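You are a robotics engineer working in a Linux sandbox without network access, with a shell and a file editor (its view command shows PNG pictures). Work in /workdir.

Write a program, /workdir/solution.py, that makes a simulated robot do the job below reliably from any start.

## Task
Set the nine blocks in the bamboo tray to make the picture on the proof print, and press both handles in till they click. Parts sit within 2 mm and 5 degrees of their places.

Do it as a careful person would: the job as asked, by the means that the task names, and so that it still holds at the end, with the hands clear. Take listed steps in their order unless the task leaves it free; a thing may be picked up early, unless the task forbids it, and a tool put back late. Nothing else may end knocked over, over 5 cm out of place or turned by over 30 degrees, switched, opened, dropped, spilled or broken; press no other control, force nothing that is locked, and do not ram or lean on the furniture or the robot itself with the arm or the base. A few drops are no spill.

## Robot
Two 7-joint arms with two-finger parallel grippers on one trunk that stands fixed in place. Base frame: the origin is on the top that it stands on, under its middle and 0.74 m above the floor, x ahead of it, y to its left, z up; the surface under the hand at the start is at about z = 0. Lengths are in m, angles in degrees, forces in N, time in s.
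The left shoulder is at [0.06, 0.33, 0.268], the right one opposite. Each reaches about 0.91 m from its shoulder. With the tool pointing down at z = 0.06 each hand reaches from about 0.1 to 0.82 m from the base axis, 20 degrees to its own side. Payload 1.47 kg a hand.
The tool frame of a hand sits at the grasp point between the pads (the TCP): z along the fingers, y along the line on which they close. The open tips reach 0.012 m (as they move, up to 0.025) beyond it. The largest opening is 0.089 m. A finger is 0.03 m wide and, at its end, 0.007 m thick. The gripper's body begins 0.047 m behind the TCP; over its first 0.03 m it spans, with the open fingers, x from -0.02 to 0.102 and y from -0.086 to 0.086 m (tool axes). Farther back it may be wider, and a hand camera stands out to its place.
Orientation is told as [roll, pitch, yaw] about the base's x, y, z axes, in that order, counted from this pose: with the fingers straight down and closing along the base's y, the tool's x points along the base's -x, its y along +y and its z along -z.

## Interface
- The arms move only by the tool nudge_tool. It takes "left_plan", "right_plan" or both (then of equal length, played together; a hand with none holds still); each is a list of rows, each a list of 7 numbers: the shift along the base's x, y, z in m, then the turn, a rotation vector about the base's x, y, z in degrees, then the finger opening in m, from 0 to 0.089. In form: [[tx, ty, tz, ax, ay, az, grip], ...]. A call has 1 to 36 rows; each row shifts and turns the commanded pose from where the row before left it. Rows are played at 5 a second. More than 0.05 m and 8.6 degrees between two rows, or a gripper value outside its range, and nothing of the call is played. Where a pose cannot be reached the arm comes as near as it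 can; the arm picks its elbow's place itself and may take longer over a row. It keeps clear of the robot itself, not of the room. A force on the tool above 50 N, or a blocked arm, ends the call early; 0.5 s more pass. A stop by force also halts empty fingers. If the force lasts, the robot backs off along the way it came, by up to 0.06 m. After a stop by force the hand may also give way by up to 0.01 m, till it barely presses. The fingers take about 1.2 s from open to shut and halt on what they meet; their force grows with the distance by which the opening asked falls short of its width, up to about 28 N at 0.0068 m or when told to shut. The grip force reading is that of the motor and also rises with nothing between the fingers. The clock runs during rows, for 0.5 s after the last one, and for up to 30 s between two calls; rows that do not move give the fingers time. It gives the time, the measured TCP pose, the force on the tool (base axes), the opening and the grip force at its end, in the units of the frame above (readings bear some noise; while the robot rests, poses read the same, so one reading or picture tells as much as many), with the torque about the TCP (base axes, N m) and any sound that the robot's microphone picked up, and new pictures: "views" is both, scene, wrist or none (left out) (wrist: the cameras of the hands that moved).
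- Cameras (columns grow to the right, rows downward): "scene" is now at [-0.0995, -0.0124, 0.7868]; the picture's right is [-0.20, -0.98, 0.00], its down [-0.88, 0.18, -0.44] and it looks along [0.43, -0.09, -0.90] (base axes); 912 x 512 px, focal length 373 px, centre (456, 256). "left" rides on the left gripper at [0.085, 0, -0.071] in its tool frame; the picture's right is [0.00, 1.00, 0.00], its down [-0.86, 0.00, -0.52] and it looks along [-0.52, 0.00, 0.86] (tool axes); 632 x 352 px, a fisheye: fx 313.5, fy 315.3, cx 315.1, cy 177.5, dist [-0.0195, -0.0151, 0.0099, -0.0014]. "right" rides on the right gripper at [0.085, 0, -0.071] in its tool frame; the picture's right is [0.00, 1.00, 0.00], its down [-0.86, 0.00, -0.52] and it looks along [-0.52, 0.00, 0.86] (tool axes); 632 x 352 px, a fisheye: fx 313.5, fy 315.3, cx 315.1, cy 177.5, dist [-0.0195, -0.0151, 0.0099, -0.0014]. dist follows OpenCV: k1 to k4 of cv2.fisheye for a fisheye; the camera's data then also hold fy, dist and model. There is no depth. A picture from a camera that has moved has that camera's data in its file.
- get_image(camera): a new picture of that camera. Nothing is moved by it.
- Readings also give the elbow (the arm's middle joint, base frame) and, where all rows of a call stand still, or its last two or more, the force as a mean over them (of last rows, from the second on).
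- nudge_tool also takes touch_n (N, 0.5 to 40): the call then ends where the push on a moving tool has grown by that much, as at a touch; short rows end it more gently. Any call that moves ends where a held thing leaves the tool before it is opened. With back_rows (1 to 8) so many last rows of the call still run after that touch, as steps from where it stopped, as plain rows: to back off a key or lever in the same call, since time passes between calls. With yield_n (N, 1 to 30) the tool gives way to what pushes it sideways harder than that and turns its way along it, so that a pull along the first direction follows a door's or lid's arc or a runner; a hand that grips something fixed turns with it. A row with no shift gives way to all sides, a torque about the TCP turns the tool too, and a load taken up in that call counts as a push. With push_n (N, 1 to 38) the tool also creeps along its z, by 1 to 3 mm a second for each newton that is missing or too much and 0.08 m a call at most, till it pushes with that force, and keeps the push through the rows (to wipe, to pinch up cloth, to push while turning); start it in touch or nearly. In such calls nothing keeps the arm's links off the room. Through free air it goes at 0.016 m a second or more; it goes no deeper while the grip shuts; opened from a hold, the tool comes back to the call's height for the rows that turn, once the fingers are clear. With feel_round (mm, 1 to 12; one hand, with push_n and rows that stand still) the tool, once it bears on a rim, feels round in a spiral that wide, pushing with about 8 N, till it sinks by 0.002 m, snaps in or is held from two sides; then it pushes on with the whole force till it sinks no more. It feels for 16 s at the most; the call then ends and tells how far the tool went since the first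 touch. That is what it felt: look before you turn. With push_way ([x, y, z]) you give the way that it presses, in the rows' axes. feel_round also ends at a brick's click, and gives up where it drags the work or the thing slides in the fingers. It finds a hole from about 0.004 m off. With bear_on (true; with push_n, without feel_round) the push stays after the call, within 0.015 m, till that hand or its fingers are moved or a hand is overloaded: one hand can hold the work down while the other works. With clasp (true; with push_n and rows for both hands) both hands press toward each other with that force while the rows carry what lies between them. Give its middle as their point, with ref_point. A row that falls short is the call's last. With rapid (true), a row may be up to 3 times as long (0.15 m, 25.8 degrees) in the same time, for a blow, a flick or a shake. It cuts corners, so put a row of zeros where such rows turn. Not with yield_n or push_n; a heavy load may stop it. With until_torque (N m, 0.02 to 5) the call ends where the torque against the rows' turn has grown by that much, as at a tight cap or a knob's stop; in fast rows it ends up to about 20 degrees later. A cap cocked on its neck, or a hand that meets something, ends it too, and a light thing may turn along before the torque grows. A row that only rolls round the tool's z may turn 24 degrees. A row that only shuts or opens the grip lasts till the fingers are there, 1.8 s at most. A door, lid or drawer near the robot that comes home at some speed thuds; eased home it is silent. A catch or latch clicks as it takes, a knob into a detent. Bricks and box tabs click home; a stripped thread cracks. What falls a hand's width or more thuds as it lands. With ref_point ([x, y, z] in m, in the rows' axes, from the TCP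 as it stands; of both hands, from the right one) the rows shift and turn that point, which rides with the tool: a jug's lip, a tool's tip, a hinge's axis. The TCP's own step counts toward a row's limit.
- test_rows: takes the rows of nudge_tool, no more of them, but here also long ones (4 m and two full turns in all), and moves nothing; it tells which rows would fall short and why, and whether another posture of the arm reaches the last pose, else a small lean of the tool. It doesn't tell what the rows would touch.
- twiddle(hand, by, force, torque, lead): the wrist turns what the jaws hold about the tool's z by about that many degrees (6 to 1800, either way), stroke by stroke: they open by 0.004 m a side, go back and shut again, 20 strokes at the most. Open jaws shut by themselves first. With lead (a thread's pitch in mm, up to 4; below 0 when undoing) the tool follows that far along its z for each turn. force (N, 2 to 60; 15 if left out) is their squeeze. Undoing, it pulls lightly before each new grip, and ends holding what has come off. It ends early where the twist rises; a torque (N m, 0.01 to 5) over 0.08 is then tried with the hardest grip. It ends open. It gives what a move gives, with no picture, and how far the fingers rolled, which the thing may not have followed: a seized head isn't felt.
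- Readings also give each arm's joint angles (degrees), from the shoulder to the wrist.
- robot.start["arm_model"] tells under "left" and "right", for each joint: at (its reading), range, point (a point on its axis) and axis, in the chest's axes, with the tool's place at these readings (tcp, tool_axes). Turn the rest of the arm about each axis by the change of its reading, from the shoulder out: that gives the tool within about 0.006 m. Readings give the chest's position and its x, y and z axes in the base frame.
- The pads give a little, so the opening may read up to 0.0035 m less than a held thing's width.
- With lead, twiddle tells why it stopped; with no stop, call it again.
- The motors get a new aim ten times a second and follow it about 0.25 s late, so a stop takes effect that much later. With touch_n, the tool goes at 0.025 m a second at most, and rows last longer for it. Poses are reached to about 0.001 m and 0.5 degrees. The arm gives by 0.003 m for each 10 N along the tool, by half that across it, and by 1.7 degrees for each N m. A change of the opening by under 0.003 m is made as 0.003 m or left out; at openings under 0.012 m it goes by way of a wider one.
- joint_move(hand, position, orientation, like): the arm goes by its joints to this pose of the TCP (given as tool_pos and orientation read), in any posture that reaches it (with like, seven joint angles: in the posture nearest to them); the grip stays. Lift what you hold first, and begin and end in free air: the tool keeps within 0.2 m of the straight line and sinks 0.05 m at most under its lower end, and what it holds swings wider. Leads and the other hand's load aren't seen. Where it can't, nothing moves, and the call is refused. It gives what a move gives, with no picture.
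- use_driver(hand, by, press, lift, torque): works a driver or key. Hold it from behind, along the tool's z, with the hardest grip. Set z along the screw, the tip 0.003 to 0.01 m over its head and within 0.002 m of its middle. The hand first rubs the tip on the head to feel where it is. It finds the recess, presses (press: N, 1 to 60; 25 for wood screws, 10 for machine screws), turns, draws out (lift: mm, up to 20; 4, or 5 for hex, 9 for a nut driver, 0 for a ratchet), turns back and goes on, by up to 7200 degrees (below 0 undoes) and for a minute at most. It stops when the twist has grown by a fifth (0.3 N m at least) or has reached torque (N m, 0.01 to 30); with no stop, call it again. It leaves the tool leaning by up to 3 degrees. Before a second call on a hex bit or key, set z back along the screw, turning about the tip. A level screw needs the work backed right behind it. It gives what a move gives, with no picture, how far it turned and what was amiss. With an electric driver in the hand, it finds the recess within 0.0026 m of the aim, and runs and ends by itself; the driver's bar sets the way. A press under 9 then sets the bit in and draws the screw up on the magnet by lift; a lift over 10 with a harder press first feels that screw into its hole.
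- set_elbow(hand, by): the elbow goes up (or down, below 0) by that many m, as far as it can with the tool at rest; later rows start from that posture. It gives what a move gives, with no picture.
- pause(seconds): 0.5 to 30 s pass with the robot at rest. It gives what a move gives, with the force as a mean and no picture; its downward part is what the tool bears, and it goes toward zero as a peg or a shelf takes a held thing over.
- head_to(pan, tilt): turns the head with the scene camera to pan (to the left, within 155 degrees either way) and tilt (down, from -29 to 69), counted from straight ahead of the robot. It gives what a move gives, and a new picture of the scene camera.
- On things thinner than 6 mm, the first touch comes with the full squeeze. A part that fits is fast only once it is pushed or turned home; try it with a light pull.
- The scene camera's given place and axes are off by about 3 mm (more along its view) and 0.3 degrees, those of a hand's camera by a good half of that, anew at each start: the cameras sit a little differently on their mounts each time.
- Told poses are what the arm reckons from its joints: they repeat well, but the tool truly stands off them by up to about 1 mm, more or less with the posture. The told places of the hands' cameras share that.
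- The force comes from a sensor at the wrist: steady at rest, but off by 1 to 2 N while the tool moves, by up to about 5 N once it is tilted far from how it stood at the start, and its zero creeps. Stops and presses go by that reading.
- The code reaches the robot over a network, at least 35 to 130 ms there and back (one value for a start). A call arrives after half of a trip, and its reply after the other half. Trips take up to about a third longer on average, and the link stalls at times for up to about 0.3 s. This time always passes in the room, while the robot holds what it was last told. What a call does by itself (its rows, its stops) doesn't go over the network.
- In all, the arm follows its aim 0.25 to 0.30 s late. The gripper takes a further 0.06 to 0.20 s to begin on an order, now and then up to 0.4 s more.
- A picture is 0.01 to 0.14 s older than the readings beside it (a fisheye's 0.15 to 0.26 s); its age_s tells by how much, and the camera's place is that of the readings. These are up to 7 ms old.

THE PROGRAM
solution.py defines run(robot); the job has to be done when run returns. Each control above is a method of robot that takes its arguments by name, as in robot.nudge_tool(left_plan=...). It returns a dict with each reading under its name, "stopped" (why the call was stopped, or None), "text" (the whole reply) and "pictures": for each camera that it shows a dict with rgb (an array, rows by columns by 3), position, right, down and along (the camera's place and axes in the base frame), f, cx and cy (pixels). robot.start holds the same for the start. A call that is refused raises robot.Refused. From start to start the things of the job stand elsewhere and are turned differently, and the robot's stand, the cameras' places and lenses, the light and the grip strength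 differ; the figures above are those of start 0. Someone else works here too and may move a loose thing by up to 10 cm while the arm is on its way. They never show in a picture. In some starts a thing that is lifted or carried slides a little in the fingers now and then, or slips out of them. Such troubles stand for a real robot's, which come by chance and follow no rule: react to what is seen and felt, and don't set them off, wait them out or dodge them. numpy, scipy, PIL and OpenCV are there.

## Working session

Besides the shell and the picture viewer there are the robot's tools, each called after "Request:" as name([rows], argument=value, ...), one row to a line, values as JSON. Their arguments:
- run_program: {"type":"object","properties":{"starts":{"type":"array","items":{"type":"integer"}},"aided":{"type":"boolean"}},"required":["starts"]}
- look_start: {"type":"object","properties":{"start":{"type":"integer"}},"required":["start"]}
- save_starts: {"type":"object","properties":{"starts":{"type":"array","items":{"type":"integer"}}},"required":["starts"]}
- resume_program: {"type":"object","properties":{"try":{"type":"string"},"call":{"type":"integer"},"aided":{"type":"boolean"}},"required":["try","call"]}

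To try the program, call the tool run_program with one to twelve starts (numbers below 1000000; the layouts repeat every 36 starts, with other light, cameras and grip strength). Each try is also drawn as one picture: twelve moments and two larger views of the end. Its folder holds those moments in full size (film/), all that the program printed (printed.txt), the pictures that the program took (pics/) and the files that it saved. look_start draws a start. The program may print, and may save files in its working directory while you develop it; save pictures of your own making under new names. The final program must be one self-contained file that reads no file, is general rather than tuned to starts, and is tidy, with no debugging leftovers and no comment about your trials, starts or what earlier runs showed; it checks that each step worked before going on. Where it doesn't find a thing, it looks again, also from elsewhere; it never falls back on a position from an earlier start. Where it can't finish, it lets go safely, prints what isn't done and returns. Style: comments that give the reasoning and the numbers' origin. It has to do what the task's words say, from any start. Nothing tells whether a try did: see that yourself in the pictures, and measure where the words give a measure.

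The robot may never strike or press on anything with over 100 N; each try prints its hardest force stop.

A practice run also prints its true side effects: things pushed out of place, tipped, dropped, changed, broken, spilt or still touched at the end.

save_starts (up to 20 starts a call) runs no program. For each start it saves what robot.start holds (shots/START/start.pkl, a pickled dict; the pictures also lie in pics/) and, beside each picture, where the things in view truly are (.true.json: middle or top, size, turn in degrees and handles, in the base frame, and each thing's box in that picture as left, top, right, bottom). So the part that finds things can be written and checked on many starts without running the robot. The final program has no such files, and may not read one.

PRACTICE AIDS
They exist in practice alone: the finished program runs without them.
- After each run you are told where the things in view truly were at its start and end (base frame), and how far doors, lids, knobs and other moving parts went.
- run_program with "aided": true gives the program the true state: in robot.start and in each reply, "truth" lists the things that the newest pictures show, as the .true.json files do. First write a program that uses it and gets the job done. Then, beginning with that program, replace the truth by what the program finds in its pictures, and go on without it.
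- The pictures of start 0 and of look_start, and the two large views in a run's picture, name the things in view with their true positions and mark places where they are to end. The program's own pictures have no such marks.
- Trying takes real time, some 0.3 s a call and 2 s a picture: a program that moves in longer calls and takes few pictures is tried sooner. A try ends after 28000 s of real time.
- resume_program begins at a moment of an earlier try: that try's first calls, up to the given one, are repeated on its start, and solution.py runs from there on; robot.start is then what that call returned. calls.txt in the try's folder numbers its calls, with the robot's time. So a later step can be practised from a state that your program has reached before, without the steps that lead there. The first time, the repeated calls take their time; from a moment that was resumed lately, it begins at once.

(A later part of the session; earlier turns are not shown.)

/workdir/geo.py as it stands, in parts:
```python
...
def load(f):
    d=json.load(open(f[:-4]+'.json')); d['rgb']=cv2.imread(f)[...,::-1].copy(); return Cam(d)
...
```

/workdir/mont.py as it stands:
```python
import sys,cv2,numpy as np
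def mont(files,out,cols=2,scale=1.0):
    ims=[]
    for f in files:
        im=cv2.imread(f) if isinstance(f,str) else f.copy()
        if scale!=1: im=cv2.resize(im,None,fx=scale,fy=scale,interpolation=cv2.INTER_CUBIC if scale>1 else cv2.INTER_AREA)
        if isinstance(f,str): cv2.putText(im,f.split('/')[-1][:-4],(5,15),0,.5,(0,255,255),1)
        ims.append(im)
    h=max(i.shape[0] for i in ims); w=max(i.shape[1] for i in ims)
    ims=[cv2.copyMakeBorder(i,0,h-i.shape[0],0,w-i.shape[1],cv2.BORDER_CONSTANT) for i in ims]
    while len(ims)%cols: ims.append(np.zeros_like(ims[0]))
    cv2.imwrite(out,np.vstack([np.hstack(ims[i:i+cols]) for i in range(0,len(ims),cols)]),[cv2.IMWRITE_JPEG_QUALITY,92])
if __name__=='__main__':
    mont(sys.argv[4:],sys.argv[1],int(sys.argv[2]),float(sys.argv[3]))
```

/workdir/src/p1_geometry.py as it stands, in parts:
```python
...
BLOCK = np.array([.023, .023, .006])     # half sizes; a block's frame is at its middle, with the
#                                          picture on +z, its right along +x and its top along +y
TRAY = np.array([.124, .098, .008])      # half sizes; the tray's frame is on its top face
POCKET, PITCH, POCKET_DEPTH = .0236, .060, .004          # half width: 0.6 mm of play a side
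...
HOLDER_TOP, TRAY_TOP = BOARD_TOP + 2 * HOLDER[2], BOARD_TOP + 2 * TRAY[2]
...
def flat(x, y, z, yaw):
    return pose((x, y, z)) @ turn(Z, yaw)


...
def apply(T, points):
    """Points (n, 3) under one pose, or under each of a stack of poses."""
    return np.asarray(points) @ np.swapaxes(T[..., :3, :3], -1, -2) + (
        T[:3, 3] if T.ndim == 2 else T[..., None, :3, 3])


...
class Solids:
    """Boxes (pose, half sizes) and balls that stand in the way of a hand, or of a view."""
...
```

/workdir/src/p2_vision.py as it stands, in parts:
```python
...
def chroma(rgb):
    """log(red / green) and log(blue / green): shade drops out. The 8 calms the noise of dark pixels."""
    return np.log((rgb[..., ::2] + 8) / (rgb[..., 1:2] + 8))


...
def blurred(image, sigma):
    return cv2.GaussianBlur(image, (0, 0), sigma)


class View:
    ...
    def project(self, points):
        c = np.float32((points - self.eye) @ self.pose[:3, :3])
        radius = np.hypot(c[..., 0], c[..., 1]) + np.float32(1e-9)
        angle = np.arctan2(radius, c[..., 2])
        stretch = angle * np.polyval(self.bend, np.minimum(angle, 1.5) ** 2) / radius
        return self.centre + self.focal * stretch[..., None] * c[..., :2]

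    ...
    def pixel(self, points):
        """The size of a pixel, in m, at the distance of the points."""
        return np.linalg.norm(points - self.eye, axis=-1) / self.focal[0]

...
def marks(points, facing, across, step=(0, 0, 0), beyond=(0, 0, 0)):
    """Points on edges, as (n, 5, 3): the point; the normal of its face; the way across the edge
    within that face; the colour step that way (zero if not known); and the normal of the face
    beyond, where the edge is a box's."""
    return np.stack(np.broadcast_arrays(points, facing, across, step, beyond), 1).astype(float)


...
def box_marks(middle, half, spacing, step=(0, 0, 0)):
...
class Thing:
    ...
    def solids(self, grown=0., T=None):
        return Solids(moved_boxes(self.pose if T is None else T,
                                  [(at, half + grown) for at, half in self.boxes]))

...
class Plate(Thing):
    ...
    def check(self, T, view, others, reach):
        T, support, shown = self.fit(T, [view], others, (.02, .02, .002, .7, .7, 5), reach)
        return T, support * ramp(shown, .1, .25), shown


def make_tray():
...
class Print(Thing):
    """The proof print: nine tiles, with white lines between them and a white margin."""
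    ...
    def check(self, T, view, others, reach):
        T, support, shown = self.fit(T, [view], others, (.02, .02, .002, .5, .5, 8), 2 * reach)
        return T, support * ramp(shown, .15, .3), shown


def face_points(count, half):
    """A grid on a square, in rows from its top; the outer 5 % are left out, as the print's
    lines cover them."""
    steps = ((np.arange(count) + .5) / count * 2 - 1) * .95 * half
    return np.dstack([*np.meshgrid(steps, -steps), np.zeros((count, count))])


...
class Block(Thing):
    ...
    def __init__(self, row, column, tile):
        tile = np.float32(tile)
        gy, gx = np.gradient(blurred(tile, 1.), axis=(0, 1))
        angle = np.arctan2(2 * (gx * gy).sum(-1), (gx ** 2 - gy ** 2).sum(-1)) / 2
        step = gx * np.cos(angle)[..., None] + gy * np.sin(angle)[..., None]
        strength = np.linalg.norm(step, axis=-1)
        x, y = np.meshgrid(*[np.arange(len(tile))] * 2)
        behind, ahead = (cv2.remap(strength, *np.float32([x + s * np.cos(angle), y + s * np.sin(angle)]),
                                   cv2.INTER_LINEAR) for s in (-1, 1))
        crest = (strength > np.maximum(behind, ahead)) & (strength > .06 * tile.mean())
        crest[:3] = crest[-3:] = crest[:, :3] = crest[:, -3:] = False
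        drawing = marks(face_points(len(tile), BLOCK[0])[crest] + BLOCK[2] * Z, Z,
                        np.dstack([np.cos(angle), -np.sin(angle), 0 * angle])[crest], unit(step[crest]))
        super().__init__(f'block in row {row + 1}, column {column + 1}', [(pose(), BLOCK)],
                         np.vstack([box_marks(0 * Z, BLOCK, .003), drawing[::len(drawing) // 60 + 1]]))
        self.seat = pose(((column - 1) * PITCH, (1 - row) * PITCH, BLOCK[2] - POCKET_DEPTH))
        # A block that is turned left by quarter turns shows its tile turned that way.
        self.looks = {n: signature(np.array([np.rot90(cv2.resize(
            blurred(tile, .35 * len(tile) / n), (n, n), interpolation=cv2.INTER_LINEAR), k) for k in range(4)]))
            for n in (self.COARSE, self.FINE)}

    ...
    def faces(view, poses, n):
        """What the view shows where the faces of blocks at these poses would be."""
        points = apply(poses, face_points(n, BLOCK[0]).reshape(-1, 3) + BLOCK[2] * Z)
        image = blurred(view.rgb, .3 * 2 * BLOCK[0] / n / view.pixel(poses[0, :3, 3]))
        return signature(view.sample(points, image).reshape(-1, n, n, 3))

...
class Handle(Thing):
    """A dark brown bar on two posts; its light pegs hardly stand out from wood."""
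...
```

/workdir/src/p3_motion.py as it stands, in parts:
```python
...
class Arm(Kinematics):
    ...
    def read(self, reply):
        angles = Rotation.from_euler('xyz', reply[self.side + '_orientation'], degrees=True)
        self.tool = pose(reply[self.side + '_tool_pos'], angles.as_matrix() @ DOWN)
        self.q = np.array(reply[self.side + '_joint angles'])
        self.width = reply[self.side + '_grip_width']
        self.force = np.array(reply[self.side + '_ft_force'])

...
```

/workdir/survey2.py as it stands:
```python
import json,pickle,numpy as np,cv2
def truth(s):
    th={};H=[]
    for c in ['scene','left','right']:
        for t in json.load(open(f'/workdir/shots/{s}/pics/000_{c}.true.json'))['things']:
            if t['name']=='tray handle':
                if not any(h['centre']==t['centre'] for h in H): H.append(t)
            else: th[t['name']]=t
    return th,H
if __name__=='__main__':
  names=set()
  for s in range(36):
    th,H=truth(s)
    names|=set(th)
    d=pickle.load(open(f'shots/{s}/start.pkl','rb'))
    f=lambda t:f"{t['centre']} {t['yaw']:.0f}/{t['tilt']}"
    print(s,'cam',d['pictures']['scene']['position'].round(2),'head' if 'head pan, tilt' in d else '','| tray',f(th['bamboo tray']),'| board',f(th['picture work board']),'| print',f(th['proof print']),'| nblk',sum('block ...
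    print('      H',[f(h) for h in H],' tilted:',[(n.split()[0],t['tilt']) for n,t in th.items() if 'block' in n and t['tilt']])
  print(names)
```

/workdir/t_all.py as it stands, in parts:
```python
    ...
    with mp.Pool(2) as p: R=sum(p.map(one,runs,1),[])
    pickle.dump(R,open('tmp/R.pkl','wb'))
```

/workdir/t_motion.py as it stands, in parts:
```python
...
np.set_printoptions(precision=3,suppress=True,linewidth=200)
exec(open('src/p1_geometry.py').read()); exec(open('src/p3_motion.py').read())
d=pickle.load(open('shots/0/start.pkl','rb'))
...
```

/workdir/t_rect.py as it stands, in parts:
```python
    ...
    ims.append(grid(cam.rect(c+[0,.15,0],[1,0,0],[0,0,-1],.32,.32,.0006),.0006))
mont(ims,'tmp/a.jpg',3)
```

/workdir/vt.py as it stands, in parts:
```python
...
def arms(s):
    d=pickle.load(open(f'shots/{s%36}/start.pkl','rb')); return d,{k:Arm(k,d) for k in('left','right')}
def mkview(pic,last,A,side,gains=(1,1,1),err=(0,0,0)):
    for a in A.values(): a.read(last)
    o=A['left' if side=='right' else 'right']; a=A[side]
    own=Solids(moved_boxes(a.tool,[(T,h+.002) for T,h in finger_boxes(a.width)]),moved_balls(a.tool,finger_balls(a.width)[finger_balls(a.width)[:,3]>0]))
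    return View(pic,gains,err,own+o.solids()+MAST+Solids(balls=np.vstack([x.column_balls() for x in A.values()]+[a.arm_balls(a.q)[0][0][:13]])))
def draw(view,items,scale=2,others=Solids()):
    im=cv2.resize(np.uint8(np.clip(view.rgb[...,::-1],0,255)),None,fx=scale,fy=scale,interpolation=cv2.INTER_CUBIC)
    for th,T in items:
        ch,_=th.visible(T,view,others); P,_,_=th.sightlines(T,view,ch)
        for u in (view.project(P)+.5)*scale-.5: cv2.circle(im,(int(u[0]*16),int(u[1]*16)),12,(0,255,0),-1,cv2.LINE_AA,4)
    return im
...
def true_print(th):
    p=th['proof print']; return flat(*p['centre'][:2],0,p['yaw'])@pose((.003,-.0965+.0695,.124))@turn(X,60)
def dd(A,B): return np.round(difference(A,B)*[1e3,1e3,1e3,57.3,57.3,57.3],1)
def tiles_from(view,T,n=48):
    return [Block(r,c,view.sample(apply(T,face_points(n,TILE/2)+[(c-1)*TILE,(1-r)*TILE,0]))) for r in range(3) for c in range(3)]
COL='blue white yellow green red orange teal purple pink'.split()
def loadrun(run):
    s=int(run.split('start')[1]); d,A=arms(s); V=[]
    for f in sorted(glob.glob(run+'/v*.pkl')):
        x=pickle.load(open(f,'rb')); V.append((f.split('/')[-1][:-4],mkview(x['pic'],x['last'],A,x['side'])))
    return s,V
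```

View /workdir/tmp/a.png

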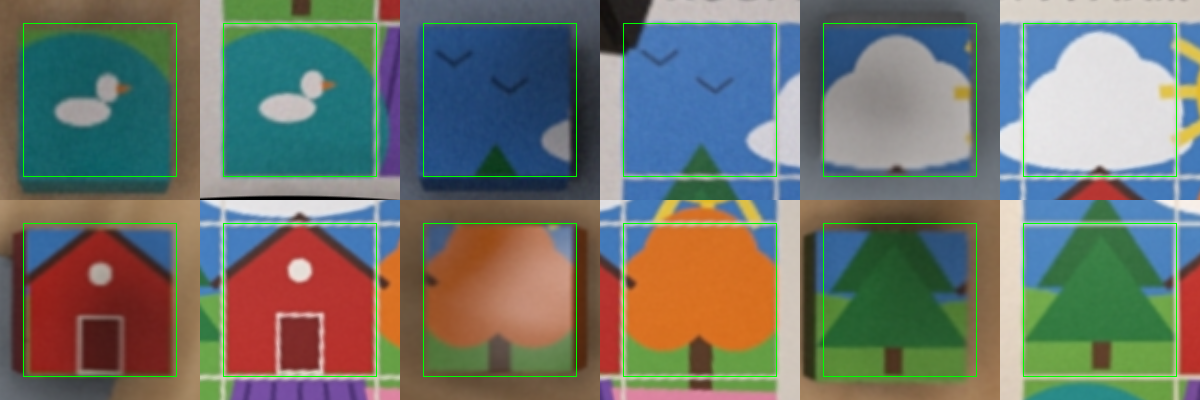

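```bash
cd /workdir && export OMP_NUM_THREADS=1 && cat > t_b2.py <<'E'
from vt import *
R=[]
for run in sorted(glob.glob('runs/009_*')):
    s,V=loadrun(run); th,H=truth(s)
    P=Print(); pv=[v for n,v in V if 'print' in n][0]
    P.pose,q,sh=P.check(true_print(th),pv,Solids(),.005); blocks=tiles_from(pv,P.pose)
    tray=make_tray(); t=th['bamboo tray']; G=flat(*t['centre'][:2],TRAY_TOP,t['yaw'])
    for n,v in V:
        T,q,sh=tray.fit(G,[v],P.solids(),(.01,.01,.01,.5,.5,3),.004)
        if sh>.7 and q>.6: R.append(('tray',s,n,(np.linalg.norm(T[:3,3]-v.eye)/np.linalg.norm(G[:3,3]-v.eye)-1)*100,dd(G,T)[2]))
    for n,v in V:
      for c,b in zip(COL,blocks):
        t=th[c+' picture block']; G=flat(*t['centre'],t['yaw'])
        if t['tilt']>1 or v.pixel(G[:3,3])>.0008: continue
        allm=b.marks; nb=len(box_marks(0*Z,BLOCK,.003))
        T0,q,sh=b.check(G,v,P.solids(),.004)
        if q<.8 or sh<.9: continue
        for nm,m in(('box',allm[:nb]),('draw',allm[nb:])):
            b.marks=m
            T,q,sh=b.fit(T0,[v],P.solids(),(.01,.01,.01,.5,.5,3),.002)
            R.append((nm,s,c,(np.linalg.norm(T[:3,3]-v.eye)/np.linalg.norm(G[:3,3]-v.eye)-1)*100,dd(G,T)[2]))
        b.marks=allm
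for nm in('tray','box','draw'):
    a=np.array([r[3:] for r in R if r[0]==nm]); print(nm,len(a),np.median(a,0),a.std(0))
    if nm!='tray':
      for c in COL:
        a=np.array([r[3] for r in R if r[0]==nm and r[2]==c]); print('   ',c,a.round(1))
E
python3 t_b2.py
```

```text
tray 30 [ 0.432 -1.2  ] [0.564 2.151]
box 41 [ 2.027 -3.5  ] [1.5   2.434]
    blue [1.4 1.4 1.  1.1 0.7 0.9]
    white [4.1 1.3 0.5 3.1 0.9]
    yellow [4.4 2.3 3.1 2.5 2.7]
    green [2.2 1.2 2.  2.1 1.7]
    red [5.3 3.2 1.8 3.  2.7]
    orange [4.1 1.5 2.5 0.8 2.5]
    teal [ 0.9  1.5 -0.4  1.4  0.7]
    purple [3.3 1.6]
    pink [3.9 8.  2.2]
draw 41 [ 1.156 -1.9  ] [1.407 2.482]
    blue [ 0.4  0.3 -0.1  0.2  1.1  1. ]
    white [ 1.9  0.4 -0.5  1.7  0. ]
    yellow [3.6 1.6 2.6 1.5 2.2]
    green [1.2 0.3 1.  1.2 1.2]
    red [ 4.3  2.5  0.5  4.1 -0.8]
    orange [ 3.   0.9  2.  -0.1  2.2]
    teal [ 0.9  0.9 -1.7  1.7  0.3]
    purple [4.4 0.6]
    pink [3.7 3.6 1.2]
```

```bash
cd /workdir && export OMP_NUM_THREADS=1 && python3 - <<'E'
import re
p='src/p2_vision.py'; s=open(p).read()
s=s.replace("drawing = marks(face_points(len(tile), BLOCK[0])[crest]","drawing = marks(face_points(len(tile), FACE)[crest]")
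s=s.replace("box_marks(0 * Z, BLOCK, .003)","box_marks(0 * Z, BLOCK - .0004, .003)")
s=s.replace("points = apply(poses, face_points(n, BLOCK[0])","points = apply(poses, face_points(n, FACE)")
open(p,'w').write(s)
p='src/p1_geometry.py'; s=open(p).read()
s=s.replace("TRAY = np.array([.124","FACE = .0228                             # half width of that picture\nTRAY = np.array([.124")
open(p,'w').write(s)
E
time python3 t_all.py 12 && python3 t_rep.py .6 handle board tray
```

```text
runs/009_start1 times [0.02 1.5  0.23 0.3  0.05]
runs/009_start10 times [0.03 1.37 0.27 0.18 0.34]
runs/009_start13 times [0.04 1.87 0.2  0.44 0.42]
runs/009_start14 times [0.03 1.49 0.1  0.2  0.25]
runs/009_start19 times [0.02 1.4  0.29 0.26 0.37]
runs/009_start20 times [0.02 1.51 0.19 0.3  0.33]
runs/009_start25 times [0.02 1.67 0.21 0.28 0.33]
runs/009_start3 times [0.03 1.55 0.35 0.12 0.32]
runs/009_start31 times [0.01 0.87 0.17 0.21 0.21]
runs/009_start32 times [0.01 1.02 0.13 0.17 0.22]
runs/009_start9 times [0.01 0.81 0.23 0.22 0.2 ]
runs/009_start8 times [0.02 0.82 0.08 0.05 0.21]
tray    vis 42 found 38 | acc 73 wrong 6 | q good 0.71/0.84 | rms [1.6 1.9 2.  0.2 0.3] close 1 [0.9 0.5 0.9 0.2 0.2]
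      1 v08_close_blue q 0.64 sh 0.76 [ 1.9 63.5 -2.2 -0.4  0.5  0.2] True px 0.83
      19 v10_survey q 0.67 sh 0.41 [ 0.  10.8  2.4 -1.3 -0.1 -0.2] False px 1.32
      19 v11_survey q 0.65 sh 0.26 [344.4  23.1   0.2   0.1  -0.1 -89.7] False px 1.35
      25 v11_survey q 0.79 sh 0.75 [ 0.6  8.  -2.9  0.3 -0.8 -0.5] True px 1.79
      25 v13_close_red q 0.66 sh 0.68 [54.4  1.6 -2.2  0.5 -0.5 -0.6] True px 1.22
      32 v08_close_green q 0.68 sh 0.71 [-60.5   0.1   0.6  -0.2  -0.1  -0.1] True px 1.09
      9 v07_close_blue q 0.49 sh 0.73 [-9.3  0.6  0.5 -0.8 -0.9 -0.3] True px 0.92
board   vis 53 found 34 | acc 42 wrong 2 | q good 0.69/0.79 | rms [1.7 1.6 1.5 0.2 0.2] close 12 [1.4 1.  1.6 0.3 0.3]
      1 v01_survey q 0.39 sh 0.65 [   0.4  323.3   -0.3   -0.3    0.2 -179.9] True px 1.25
      1 v05_close_tray q 0.37 sh 0.51 [ 29.8 128.   -2.9  -0.4   2.4 177.2] True px 0.57
      1 v06_close_tray q 0.49 sh 0.45 [-25.5 296.6   0.5  -0.4  -0.2 -91.5] True px 0.57
      1 v08_close_blue q 0.34 sh 0.44 [ 69.1 127.5  -0.7   0.6   0.4  88.3] True px 0.67
      10 v06_close_tray q 0.35 sh 0.42 [-63.   54.1  -4.2  -2.1  -1.3 -89.1] True px 0.74
      13 v05_close_tray q 0.58 sh 0.57 [  0.4   2.8  -0.3  -0.4   0.2 180. ] True px 0.70
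      14 v08_survey q 0.64 sh 0.29 [-31.  287.5   0.1   0.   -0.1 -90.1] False px 1.73
      19 v06_close_tray q 0.36 sh 0.49 [130.5 222.9   4.1  -1.6  -1.5  91.1] True px 0.76
      25 v05_close_tray q 0.55 sh 0.40 [   2.1    1.7   -1.     0.7   -0.6 -179.4] True px 0.64
      25 v08_close_blue q 0.53 sh 0.71 [ 2.8  2.8 -1.3  0.5  0.4 -0.9] True px 1.02
      3 v01_survey q 0.68 sh 0.58 [-3.5  9.   1.1  0.1  0.2 -0.2] False px 1.47
      3 v02_survey q 0.35 sh 0.43 [-97.9 242.6  -0.7   0.   -0.  -70.9] True px 1.21
      3 v06_close_tray q 0.57 sh 0.37 [  3.9  -0.2   0.7  -0.1  -0.2 180. ] True px 0.52
      31 v00_survey q 0.48 sh 0.64 [ 0.3 -0.2 -1.   0.3 -0.6 -0.2] True px 0.92
      31 v05_close_tray q 0.37 sh 0.51 [ 31.1 213.8   0.9   0.2   0.3   0.2] True px 0.57
      31 v06_close_tray q 0.55 sh 0.39 [  0.1  -1.   -0.5  -0.2  -0.1 179.9] True px 0.80
      31 v07_close_teal q 0.55 sh 0.41 [  -0.9   -0.1   -0.8   -0.6   -0.1 -179.8] True px 0.73
      32 v00_survey q 0.42 sh 0.51 [-15.5 208.2   1.2   0.    0.   -0.2] True px 1.24
      8 v02_survey q 0.47 sh 0.23 [-30.9 259.7   0.2   0.   -0.  -90.5] True px 1.30
      9 v01_survey q 0.52 sh 0.55 [   2.7    2.5    0.2   -0.1   -0.4 -179.9] True px 1.12
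      9 v05_close_tray q 0.41 sh 0.50 [   3.4   -0.9   -0.8   -0.9   -0.6 -180. ] True px 0.53
blue    vis 36 found 30 | acc 43 wrong 6 | q good 0.84/1.00 | rms [1.4 2.1 0.9 1.8 0.6] close 7 [0.7 1.5 0.6 1.  0.6]
white   vis 39 found 33 | acc 53 wrong 9 | q good 0.77/0.99 | rms [2.6 2.1 1.5 2.1 0.9] close 10 [2.1 0.9 1.4 0.9 0.4]
yellow  vis 37 found 33 | acc 46 wrong 6 | q good 0.95/1.00 | rms [2.4 2.1 1.1 2.  0.8] close 9 [1.3 2.  1.4 0.7 0.4]
green   vis 33 found 31 | acc 43 wrong 5 | q good 0.96/1.00 | rms [2.2 2.  0.9 1.2 0.5] close 8 [1.4 1.6 1.6 0.6 0.3]
red     vis 38 found 36 | acc 50 wrong 5 | q good 0.96/1.00 | rms [2.3 1.8 1.7 1.4 0.8] close 10 [1.5 1.6 3.  1.3 0.5]
orange  vis 31 found 28 | acc 41 wrong 7 | q good 0.96/1.00 | rms [1.8 2.2 0.6 1.2 0.5] close 5 [1.5 1.  0.4 0.7 0.2]
teal    vis 32 found 31 | acc 52 wrong 1 | q good 0.91/1.00 | rms [1.5 1.7 0.9 1.4 0.5] close 18 [1.4 1.3 1.1 1.5 0.4]
purple  vis 25 found 23 | acc 30 wrong 2 | q good 0.69/0.91 | rms [2.1 1.9 0.8 1.7 0.6] close 6 [1.4 1.3 0.5 1.2 0.6]
pink    vis 30 found 15 | acc 23 wrong 5 | q good 0.96/1.00 | rms [1.9 2.6 1.  2.  0.6] close 4 [0.8 1.6 0.3 0.5 0.5]
handle  vis 78 found 52 | acc 93 wrong 25 | q good 0.72/0.87 | rms [2.1 2.3 2.4 4.8 0. ] close 22 [1.4 1.8 2.9 5.2 0. ]
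      1 v00_survey q 0.87 sh 1.00 [-0.5 -2.4 -8.3 -5.6 90.   0. ] True px 1.14
      1 v02_survey q 0.84 sh 0.85 [ 7.1 -7.7 -8.8 -0.7 90.   0. ] False px 1.55
      1 v06_close_tray q 0.00 sh 0.00 [nan nan nan nan nan nan] True px 0.57
      1 v07_close_teal q 0.68 sh 0.74 [ 8.1 -5.3 -9.4  4.8  0.   0. ] False px 0.77
      1 v08_close_blue q 0.76 sh 0.84 [-8.8 -3.4 -6.7  4.9  0.   0. ] False px 0.59
      10 v03_survey q 0.56 sh 0.76 [-2.8  3.6  2.8  6.9 90.   0. ] True px 1.29
      10 v06_close_tray q 0.63 sh 0.88 [ 16.9 -23.2  14.4  -0.5  66.    0. ] False px 0.95
      10 v06_close_tray q 0.53 sh 1.00 [ 2.4 -5.3  7.8 -8.4 90.   0. ] True px 0.61
      13 v00_survey q 0.42 sh 1.00 [  4.4 -22.2 -12.8  79.5   8.    0. ] True px 1.05
      13 v03_survey q 0.70 sh 1.00 [22.1 -4.2  6.5 86.4 90.   0. ] True px 1.21
      13 v03_survey q 0.00 sh 0.00 [nan nan nan nan nan nan] True px 1.29
      14 v00_survey q 0.81 sh 0.72 [ 7.7 -9.4 14.3 24.8 89.   0. ] False px 1.60
      14 v00_survey q 0.43 sh 1.00 [ 6.2 -4.6  2.   1.8 85.   0. ] True px 0.95
      14 v03_survey q 0.49 sh 1.00 [  2.9  -3.7  19.6 -69.5  85.    0. ] True px 1.02
      14 v09_survey q 0.54 sh 1.00 [-3.4  6.5 -1.8  8.1 89.   0. ] True px 1.18
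      19 v03_survey q 0.91 sh 0.79 [ 2.9 -4.5  6.7 44.9 90.   0. ] False px 1.00
      19 v07_close_green q 0.65 sh 1.00 [ -4.6  17.6   8.  -27.9 114.    0. ] True px 0.73
      19 v08_close_blue q 0.45 sh 0.98 [ -2.8   5.7   4.6  -0.1 114.    0. ] True px 1.12
      19 v08_close_blue q 0.71 sh 1.00 [-7.6 -4.7 -6.2  6.9 90.   0. ] True px 0.77
      19 v10_survey q 0.64 sh 1.00 [  5.8  -0.7   7.6 -21.7  90.    0. ] True px 1.82
      20 v06_close_tray q 0.43 sh 1.00 [ 6.5 -4.  11.8 26.2 88.   0. ] True px 0.59
      20 v07_close_green q 0.66 sh 1.00 [-15.3 -11.7  11.2 -31.1 116.    0. ] True px 0.79
      25 v05_close_tray q 0.71 sh 1.00 [-2.4  0.1  7.6 33.  90.   0. ] True px 0.58
      25 v06_close_tray q 0.44 sh 1.00 [ -1.2 -22.1  14.  -27.6  90.    0. ] True px 0.61
      3 v03_survey q 0.88 sh 1.00 [-12.8   2.3 -10.3   1.    0.    0. ] True px 1.13
      3 v05_close_tray q 0.62 sh 1.00 [  7.4  -9.6   7.7 -38.4 102.    0. ] True px 0.59
      3 v05_close_tray q 0.64 sh 0.68 [-1.3 13.  -6.9 68.3  0.   0. ] False px 0.84
      31 v03_survey q 0.94 sh 1.00 [-13.6  -7.  -11.9   1.8   0.    0. ] False px 1.39
      31 v05_close_tray q 0.87 sh 1.00 [-11.6  -1.8  -6.6   3.8   0.    0. ] True px 0.53
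      31 v06_close_tray q 0.60 sh 0.77 [ -0.1  30.8 -19.4  67.8   0.    0. ] False px 0.85
      31 v06_close_tray q 0.41 sh 1.00 [ 25.   -5.    3.9 -28.3  89.    0. ] True px 0.59
      31 v07_close_teal q 0.48 sh 0.98 [-5.2  1.  13.9 23.9 89.   0. ] True px 0.59
      32 v00_survey q 0.90 sh 1.00 [  2.4 -10.2 -10.4   0.   90.    0. ] True px 1.31
      32 v05_close_tray q 0.85 sh 0.92 [ 4.2 -2.3 -7.2 -7.  90.   0. ] False px 0.64
      8 v06_close_tray q 0.79 sh 1.00 [-11.4 -10.   13.2   1.5 110.    0. ] True px 0.78
      9 v00_survey q 0.88 sh 1.00 [-4.8 -2.  -9.6 -5.4 90.   0. ] True px 1.22
      9 v06_close_teal q 0.88 sh 1.00 [-11.8 -11.1  -9.6  -1.7  90.    0. ] True px 1.11
      9 v07_close_blue q 0.95 sh 0.78 [  8.1 -19.1  -8.8   3.3  90.    0. ] False px 1.11
nohandle [0.91, 0.87, 0.84, 0.84, 0.81, 0.8, 0.8, 0.78, 0.77, 0.76]
real	3m9.939s
user	6m7.802s
sys	0m5.409s
```

```bash
cd /workdir && export OMP_NUM_THREADS=1 && cat > t_h1.py <<'E'
from vt import *
R=pickle.load(open('tmp/R.pkl','rb')); h=Handle(1); ims=[]
def load1(s,n):
    d,A=arms(s); x=pickle.load(open(f'runs/009_start{s}/{n}.pkl','rb')); return mkview(x['pic'],x['last'],A,x['side'])
def crop(v,T,lab,G=None):
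    im=draw(v,[(h,T)] if T is not None else [],3); u=(v.project((T if T is not None else G)[:3,3])*3).astype(int); r=int(.075/v.pixel((T if T is not None else G)[:3,3])*3)
    im=cv2.copyMakeBorder(im,500,500,500,500,0)[u[1]+500-r:u[1]+500+r,u[0]+500-r:u[0]+500+r]; im=cv2.resize(im,(300,300),interpolation=cv2.INTER_AREA); cv2.putText(im,lab,(3,12),0,.4,(0,255,255),1); return im
sel=sorted([r for r in R if r[0]=='nohandle'],key=lambda r:-r[3])[:8]
for r in sel: ims.append(crop(load1(r[1],r[2]),r[8],f'no {r[1]} {r[2]} {r[3]:.2f}'))
sel=[r for r in R if r[0]=='handle' and r[7]<.0008 and r[6] and (r[3]<.6 or np.abs(r[5][:3]).max()>9)][:12]
for r in sel:
    if r[8] is not None: ims.append(crop(load1(r[1],r[2]),r[8],f'{r[1]} {r[2]} {r[3]:.2f}'))
mont(ims,'tmp/a.jpg',5)
E
python3 t_h1.py
```

```text
(no output)
```

View /workdir/tmp/a.jpg

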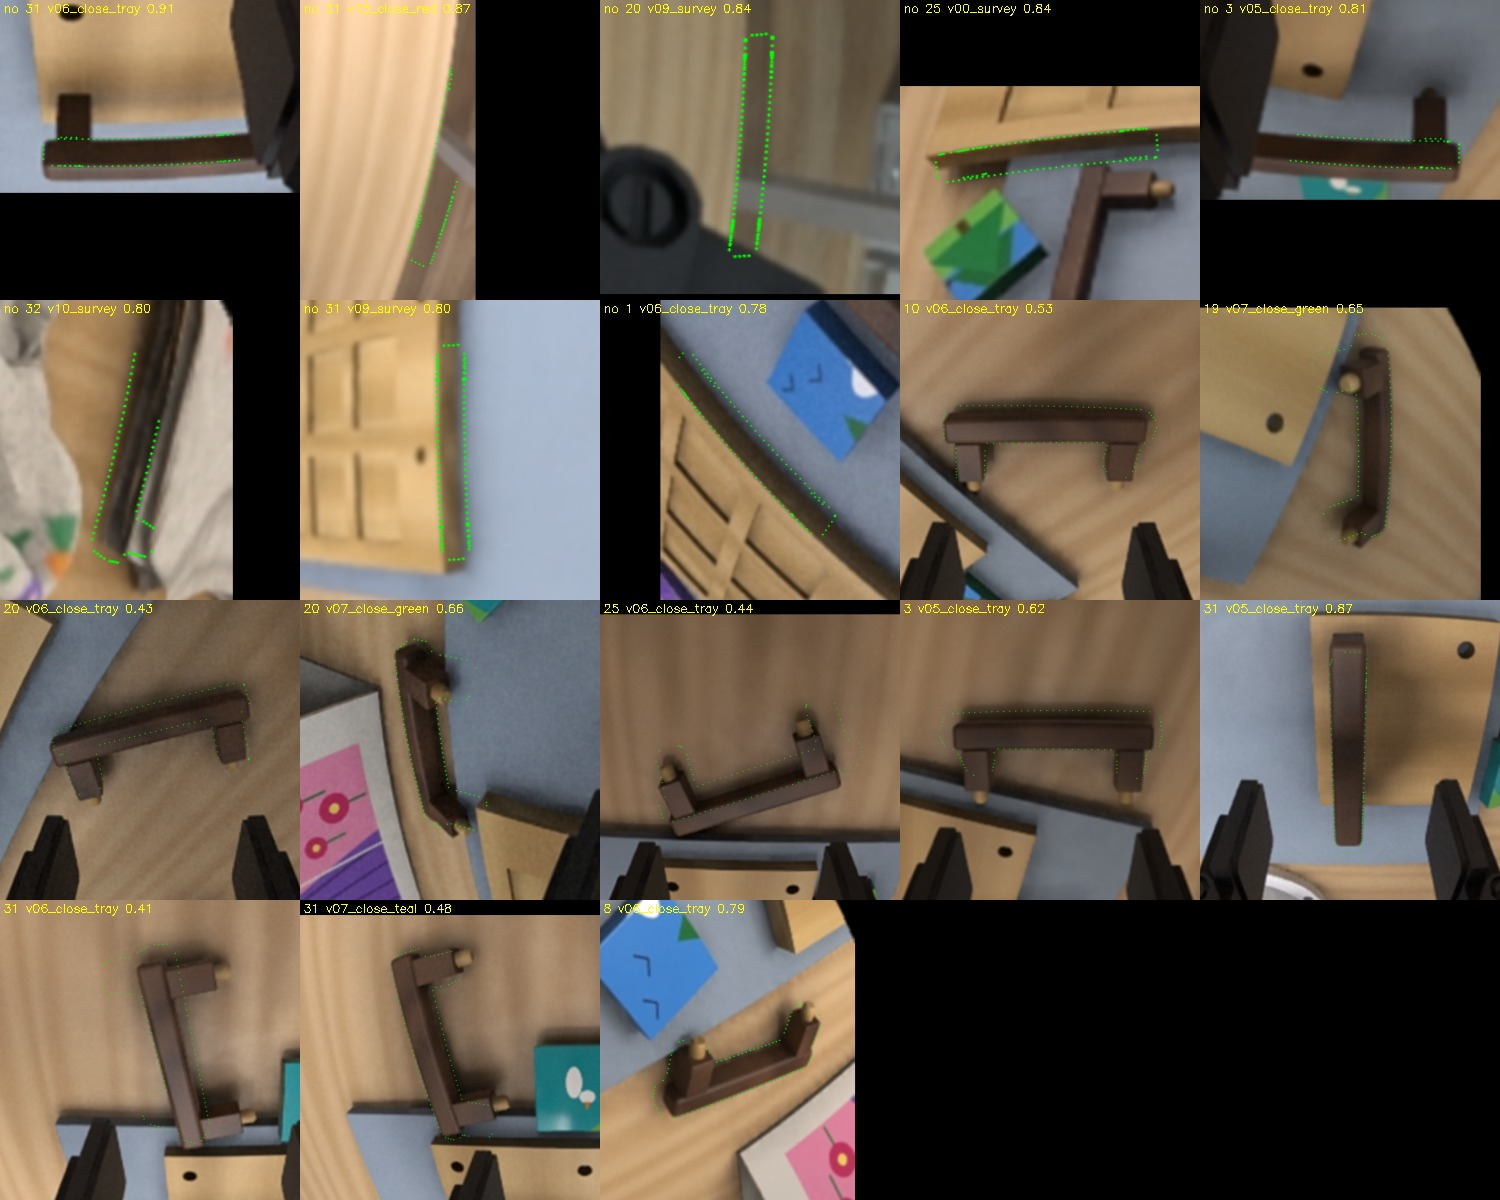

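```bash
cd /workdir && export OMP_NUM_THREADS=1 && cat > t_h2.py <<'E'
from vt import *
def wood(rgb):
    c=chroma(rgb[::4,::4]).reshape(-1,2); m=WOOD; c=c[rgb[::4,::4,1].ravel()>50]
    for r in(.15,.1,.06,.04,.04):
        k=np.linalg.norm(c-m,axis=1)<r; m=np.median(c[k],0)
    return m,k.mean()
ims=[]
for run in sorted(glob.glob('runs/009_*'))[:5]:
    s,V=loadrun(run); d,A=arms(s)
    print(s,'start',[ (k,wood(blurred(np.float32(d['pictures'][k]['rgb']),1))[0].round(2)) for k in('right','left')])
    print('   ',' '.join('%.2f,%.2f(%.0f)'%(*wood(v.rgb)[0],100*wood(v.rgb)[1]) for n,v in V))
for s,n in[(31,'v06_close_tray'),(20,'v07_close_green'),(25,'v00_survey'),(3,'v05_close_tray'),(13,'v03_survey'),(1,'v06_close_tray')]:
    d,A=arms(s); x=pickle.load(open(f'runs/009_start{s}/{n}.pkl','rb')); v=mkview(x['pic'],x['last'],A,x['side'])
    x0=pickle.load(open(f'runs/009_start{s}/v00_survey.pkl','rb'))
    m,_=wood(blurred(np.float32(x0['pic']['rgb']),1)); g=np.exp(WOOD-m); rgb=v.rgb*np.float32([g[0],1,g[1]])
    c=chroma(blurred(rgb,.8)); mag=c.sum(-1)
    ims+=[np.uint8(np.clip(rgb[...,::-1],0,255)),cv2.applyColorMap(np.uint8(np.clip((mag+.2)/.5,0,1)*255),cv2.COLORMAP_JET)]
mont(ims,'tmp/a.jpg',4,.7)
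E
python3 t_h2.py
```

```text
1 start [('right', array([ 0.19, -0.25], dtype=float32)), ('left', array([ 0.18, -0.22], dtype=float32))]
    0.20,-0.25(33) 0.18,-0.24(27) 0.19,-0.23(37) 0.19,-0.24(45) 0.19,-0.25(19) 0.20,-0.25(32) 0.20,-0.24(44) 0.20,-0.25(47) 0.19,-0.25(23) 0.17,-0.21(38) 0.18,-0.21(40) 0.17,-0.20(56) 0.19,-0.23(20) 0.18,-0.22(28) 0.18,-0.22(43)
10 start [('right', array([ 0.19, -0.28], dtype=float32)), ('left', array([ 0.19, -0.28], dtype=float32))]
    0.20,-0.29(42) 0.19,-0.28(25) 0.18,-0.26(36) 0.20,-0.29(45) 0.19,-0.28(18) 0.20,-0.28(47) 0.20,-0.28(60) 0.19,-0.27(43) 0.19,-0.27(35) 0.19,-0.28(44) 0.19,-0.27(39) 0.20,-0.30(19) 0.19,-0.27(35) 0.19,-0.28(53) 0.20,-0.28(65)
13 start [('right', array([ 0.22, -0.32], dtype=float32)), ('left', array([ 0.2 , -0.29], dtype=float32))]
    0.22,-0.31(51) 0.23,-0.32(36) 0.23,-0.31(43) 0.22,-0.31(43) 0.22,-0.32(18) 0.23,-0.32(50) 0.23,-0.33(53) 0.23,-0.31(51) 0.20,-0.28(29) 0.21,-0.29(38) 0.20,-0.28(30) 0.20,-0.29(18)
14 start [('right', array([ 0.16, -0.25], dtype=float32)), ('left', array([ 0.19, -0.26], dtype=float32))]
    0.16,-0.24(52) 0.16,-0.24(35) 0.16,-0.24(37) 0.16,-0.24(49) 0.15,-0.25(15) 0.16,-0.23(42) 0.17,-0.26(68) 0.17,-0.25(60) 0.19,-0.26(43) 0.18,-0.24(45) 0.18,-0.25(43) 0.19,-0.26(15) 0.18,-0.24(56) 0.18,-0.25(53) 0.19,-0.26(51)
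19 start [('right', array([ 0.15, -0.24], dtype=float32)), ('left', array([ 0.17, -0.27], dtype=float32))]
    0.16,-0.25(41) 0.15,-0.25(33) 0.14,-0.24(36) 0.15,-0.25(46) 0.14,-0.24(20) 0.16,-0.25(60) 0.15,-0.25(27) 0.15,-0.25(37) 0.16,-0.25(38) 0.17,-0.26(43) 0.17,-0.26(44) 0.17,-0.26(49) 0.18,-0.28(17) 0.17,-0.26(47) 0.17,-0.26(48)
```

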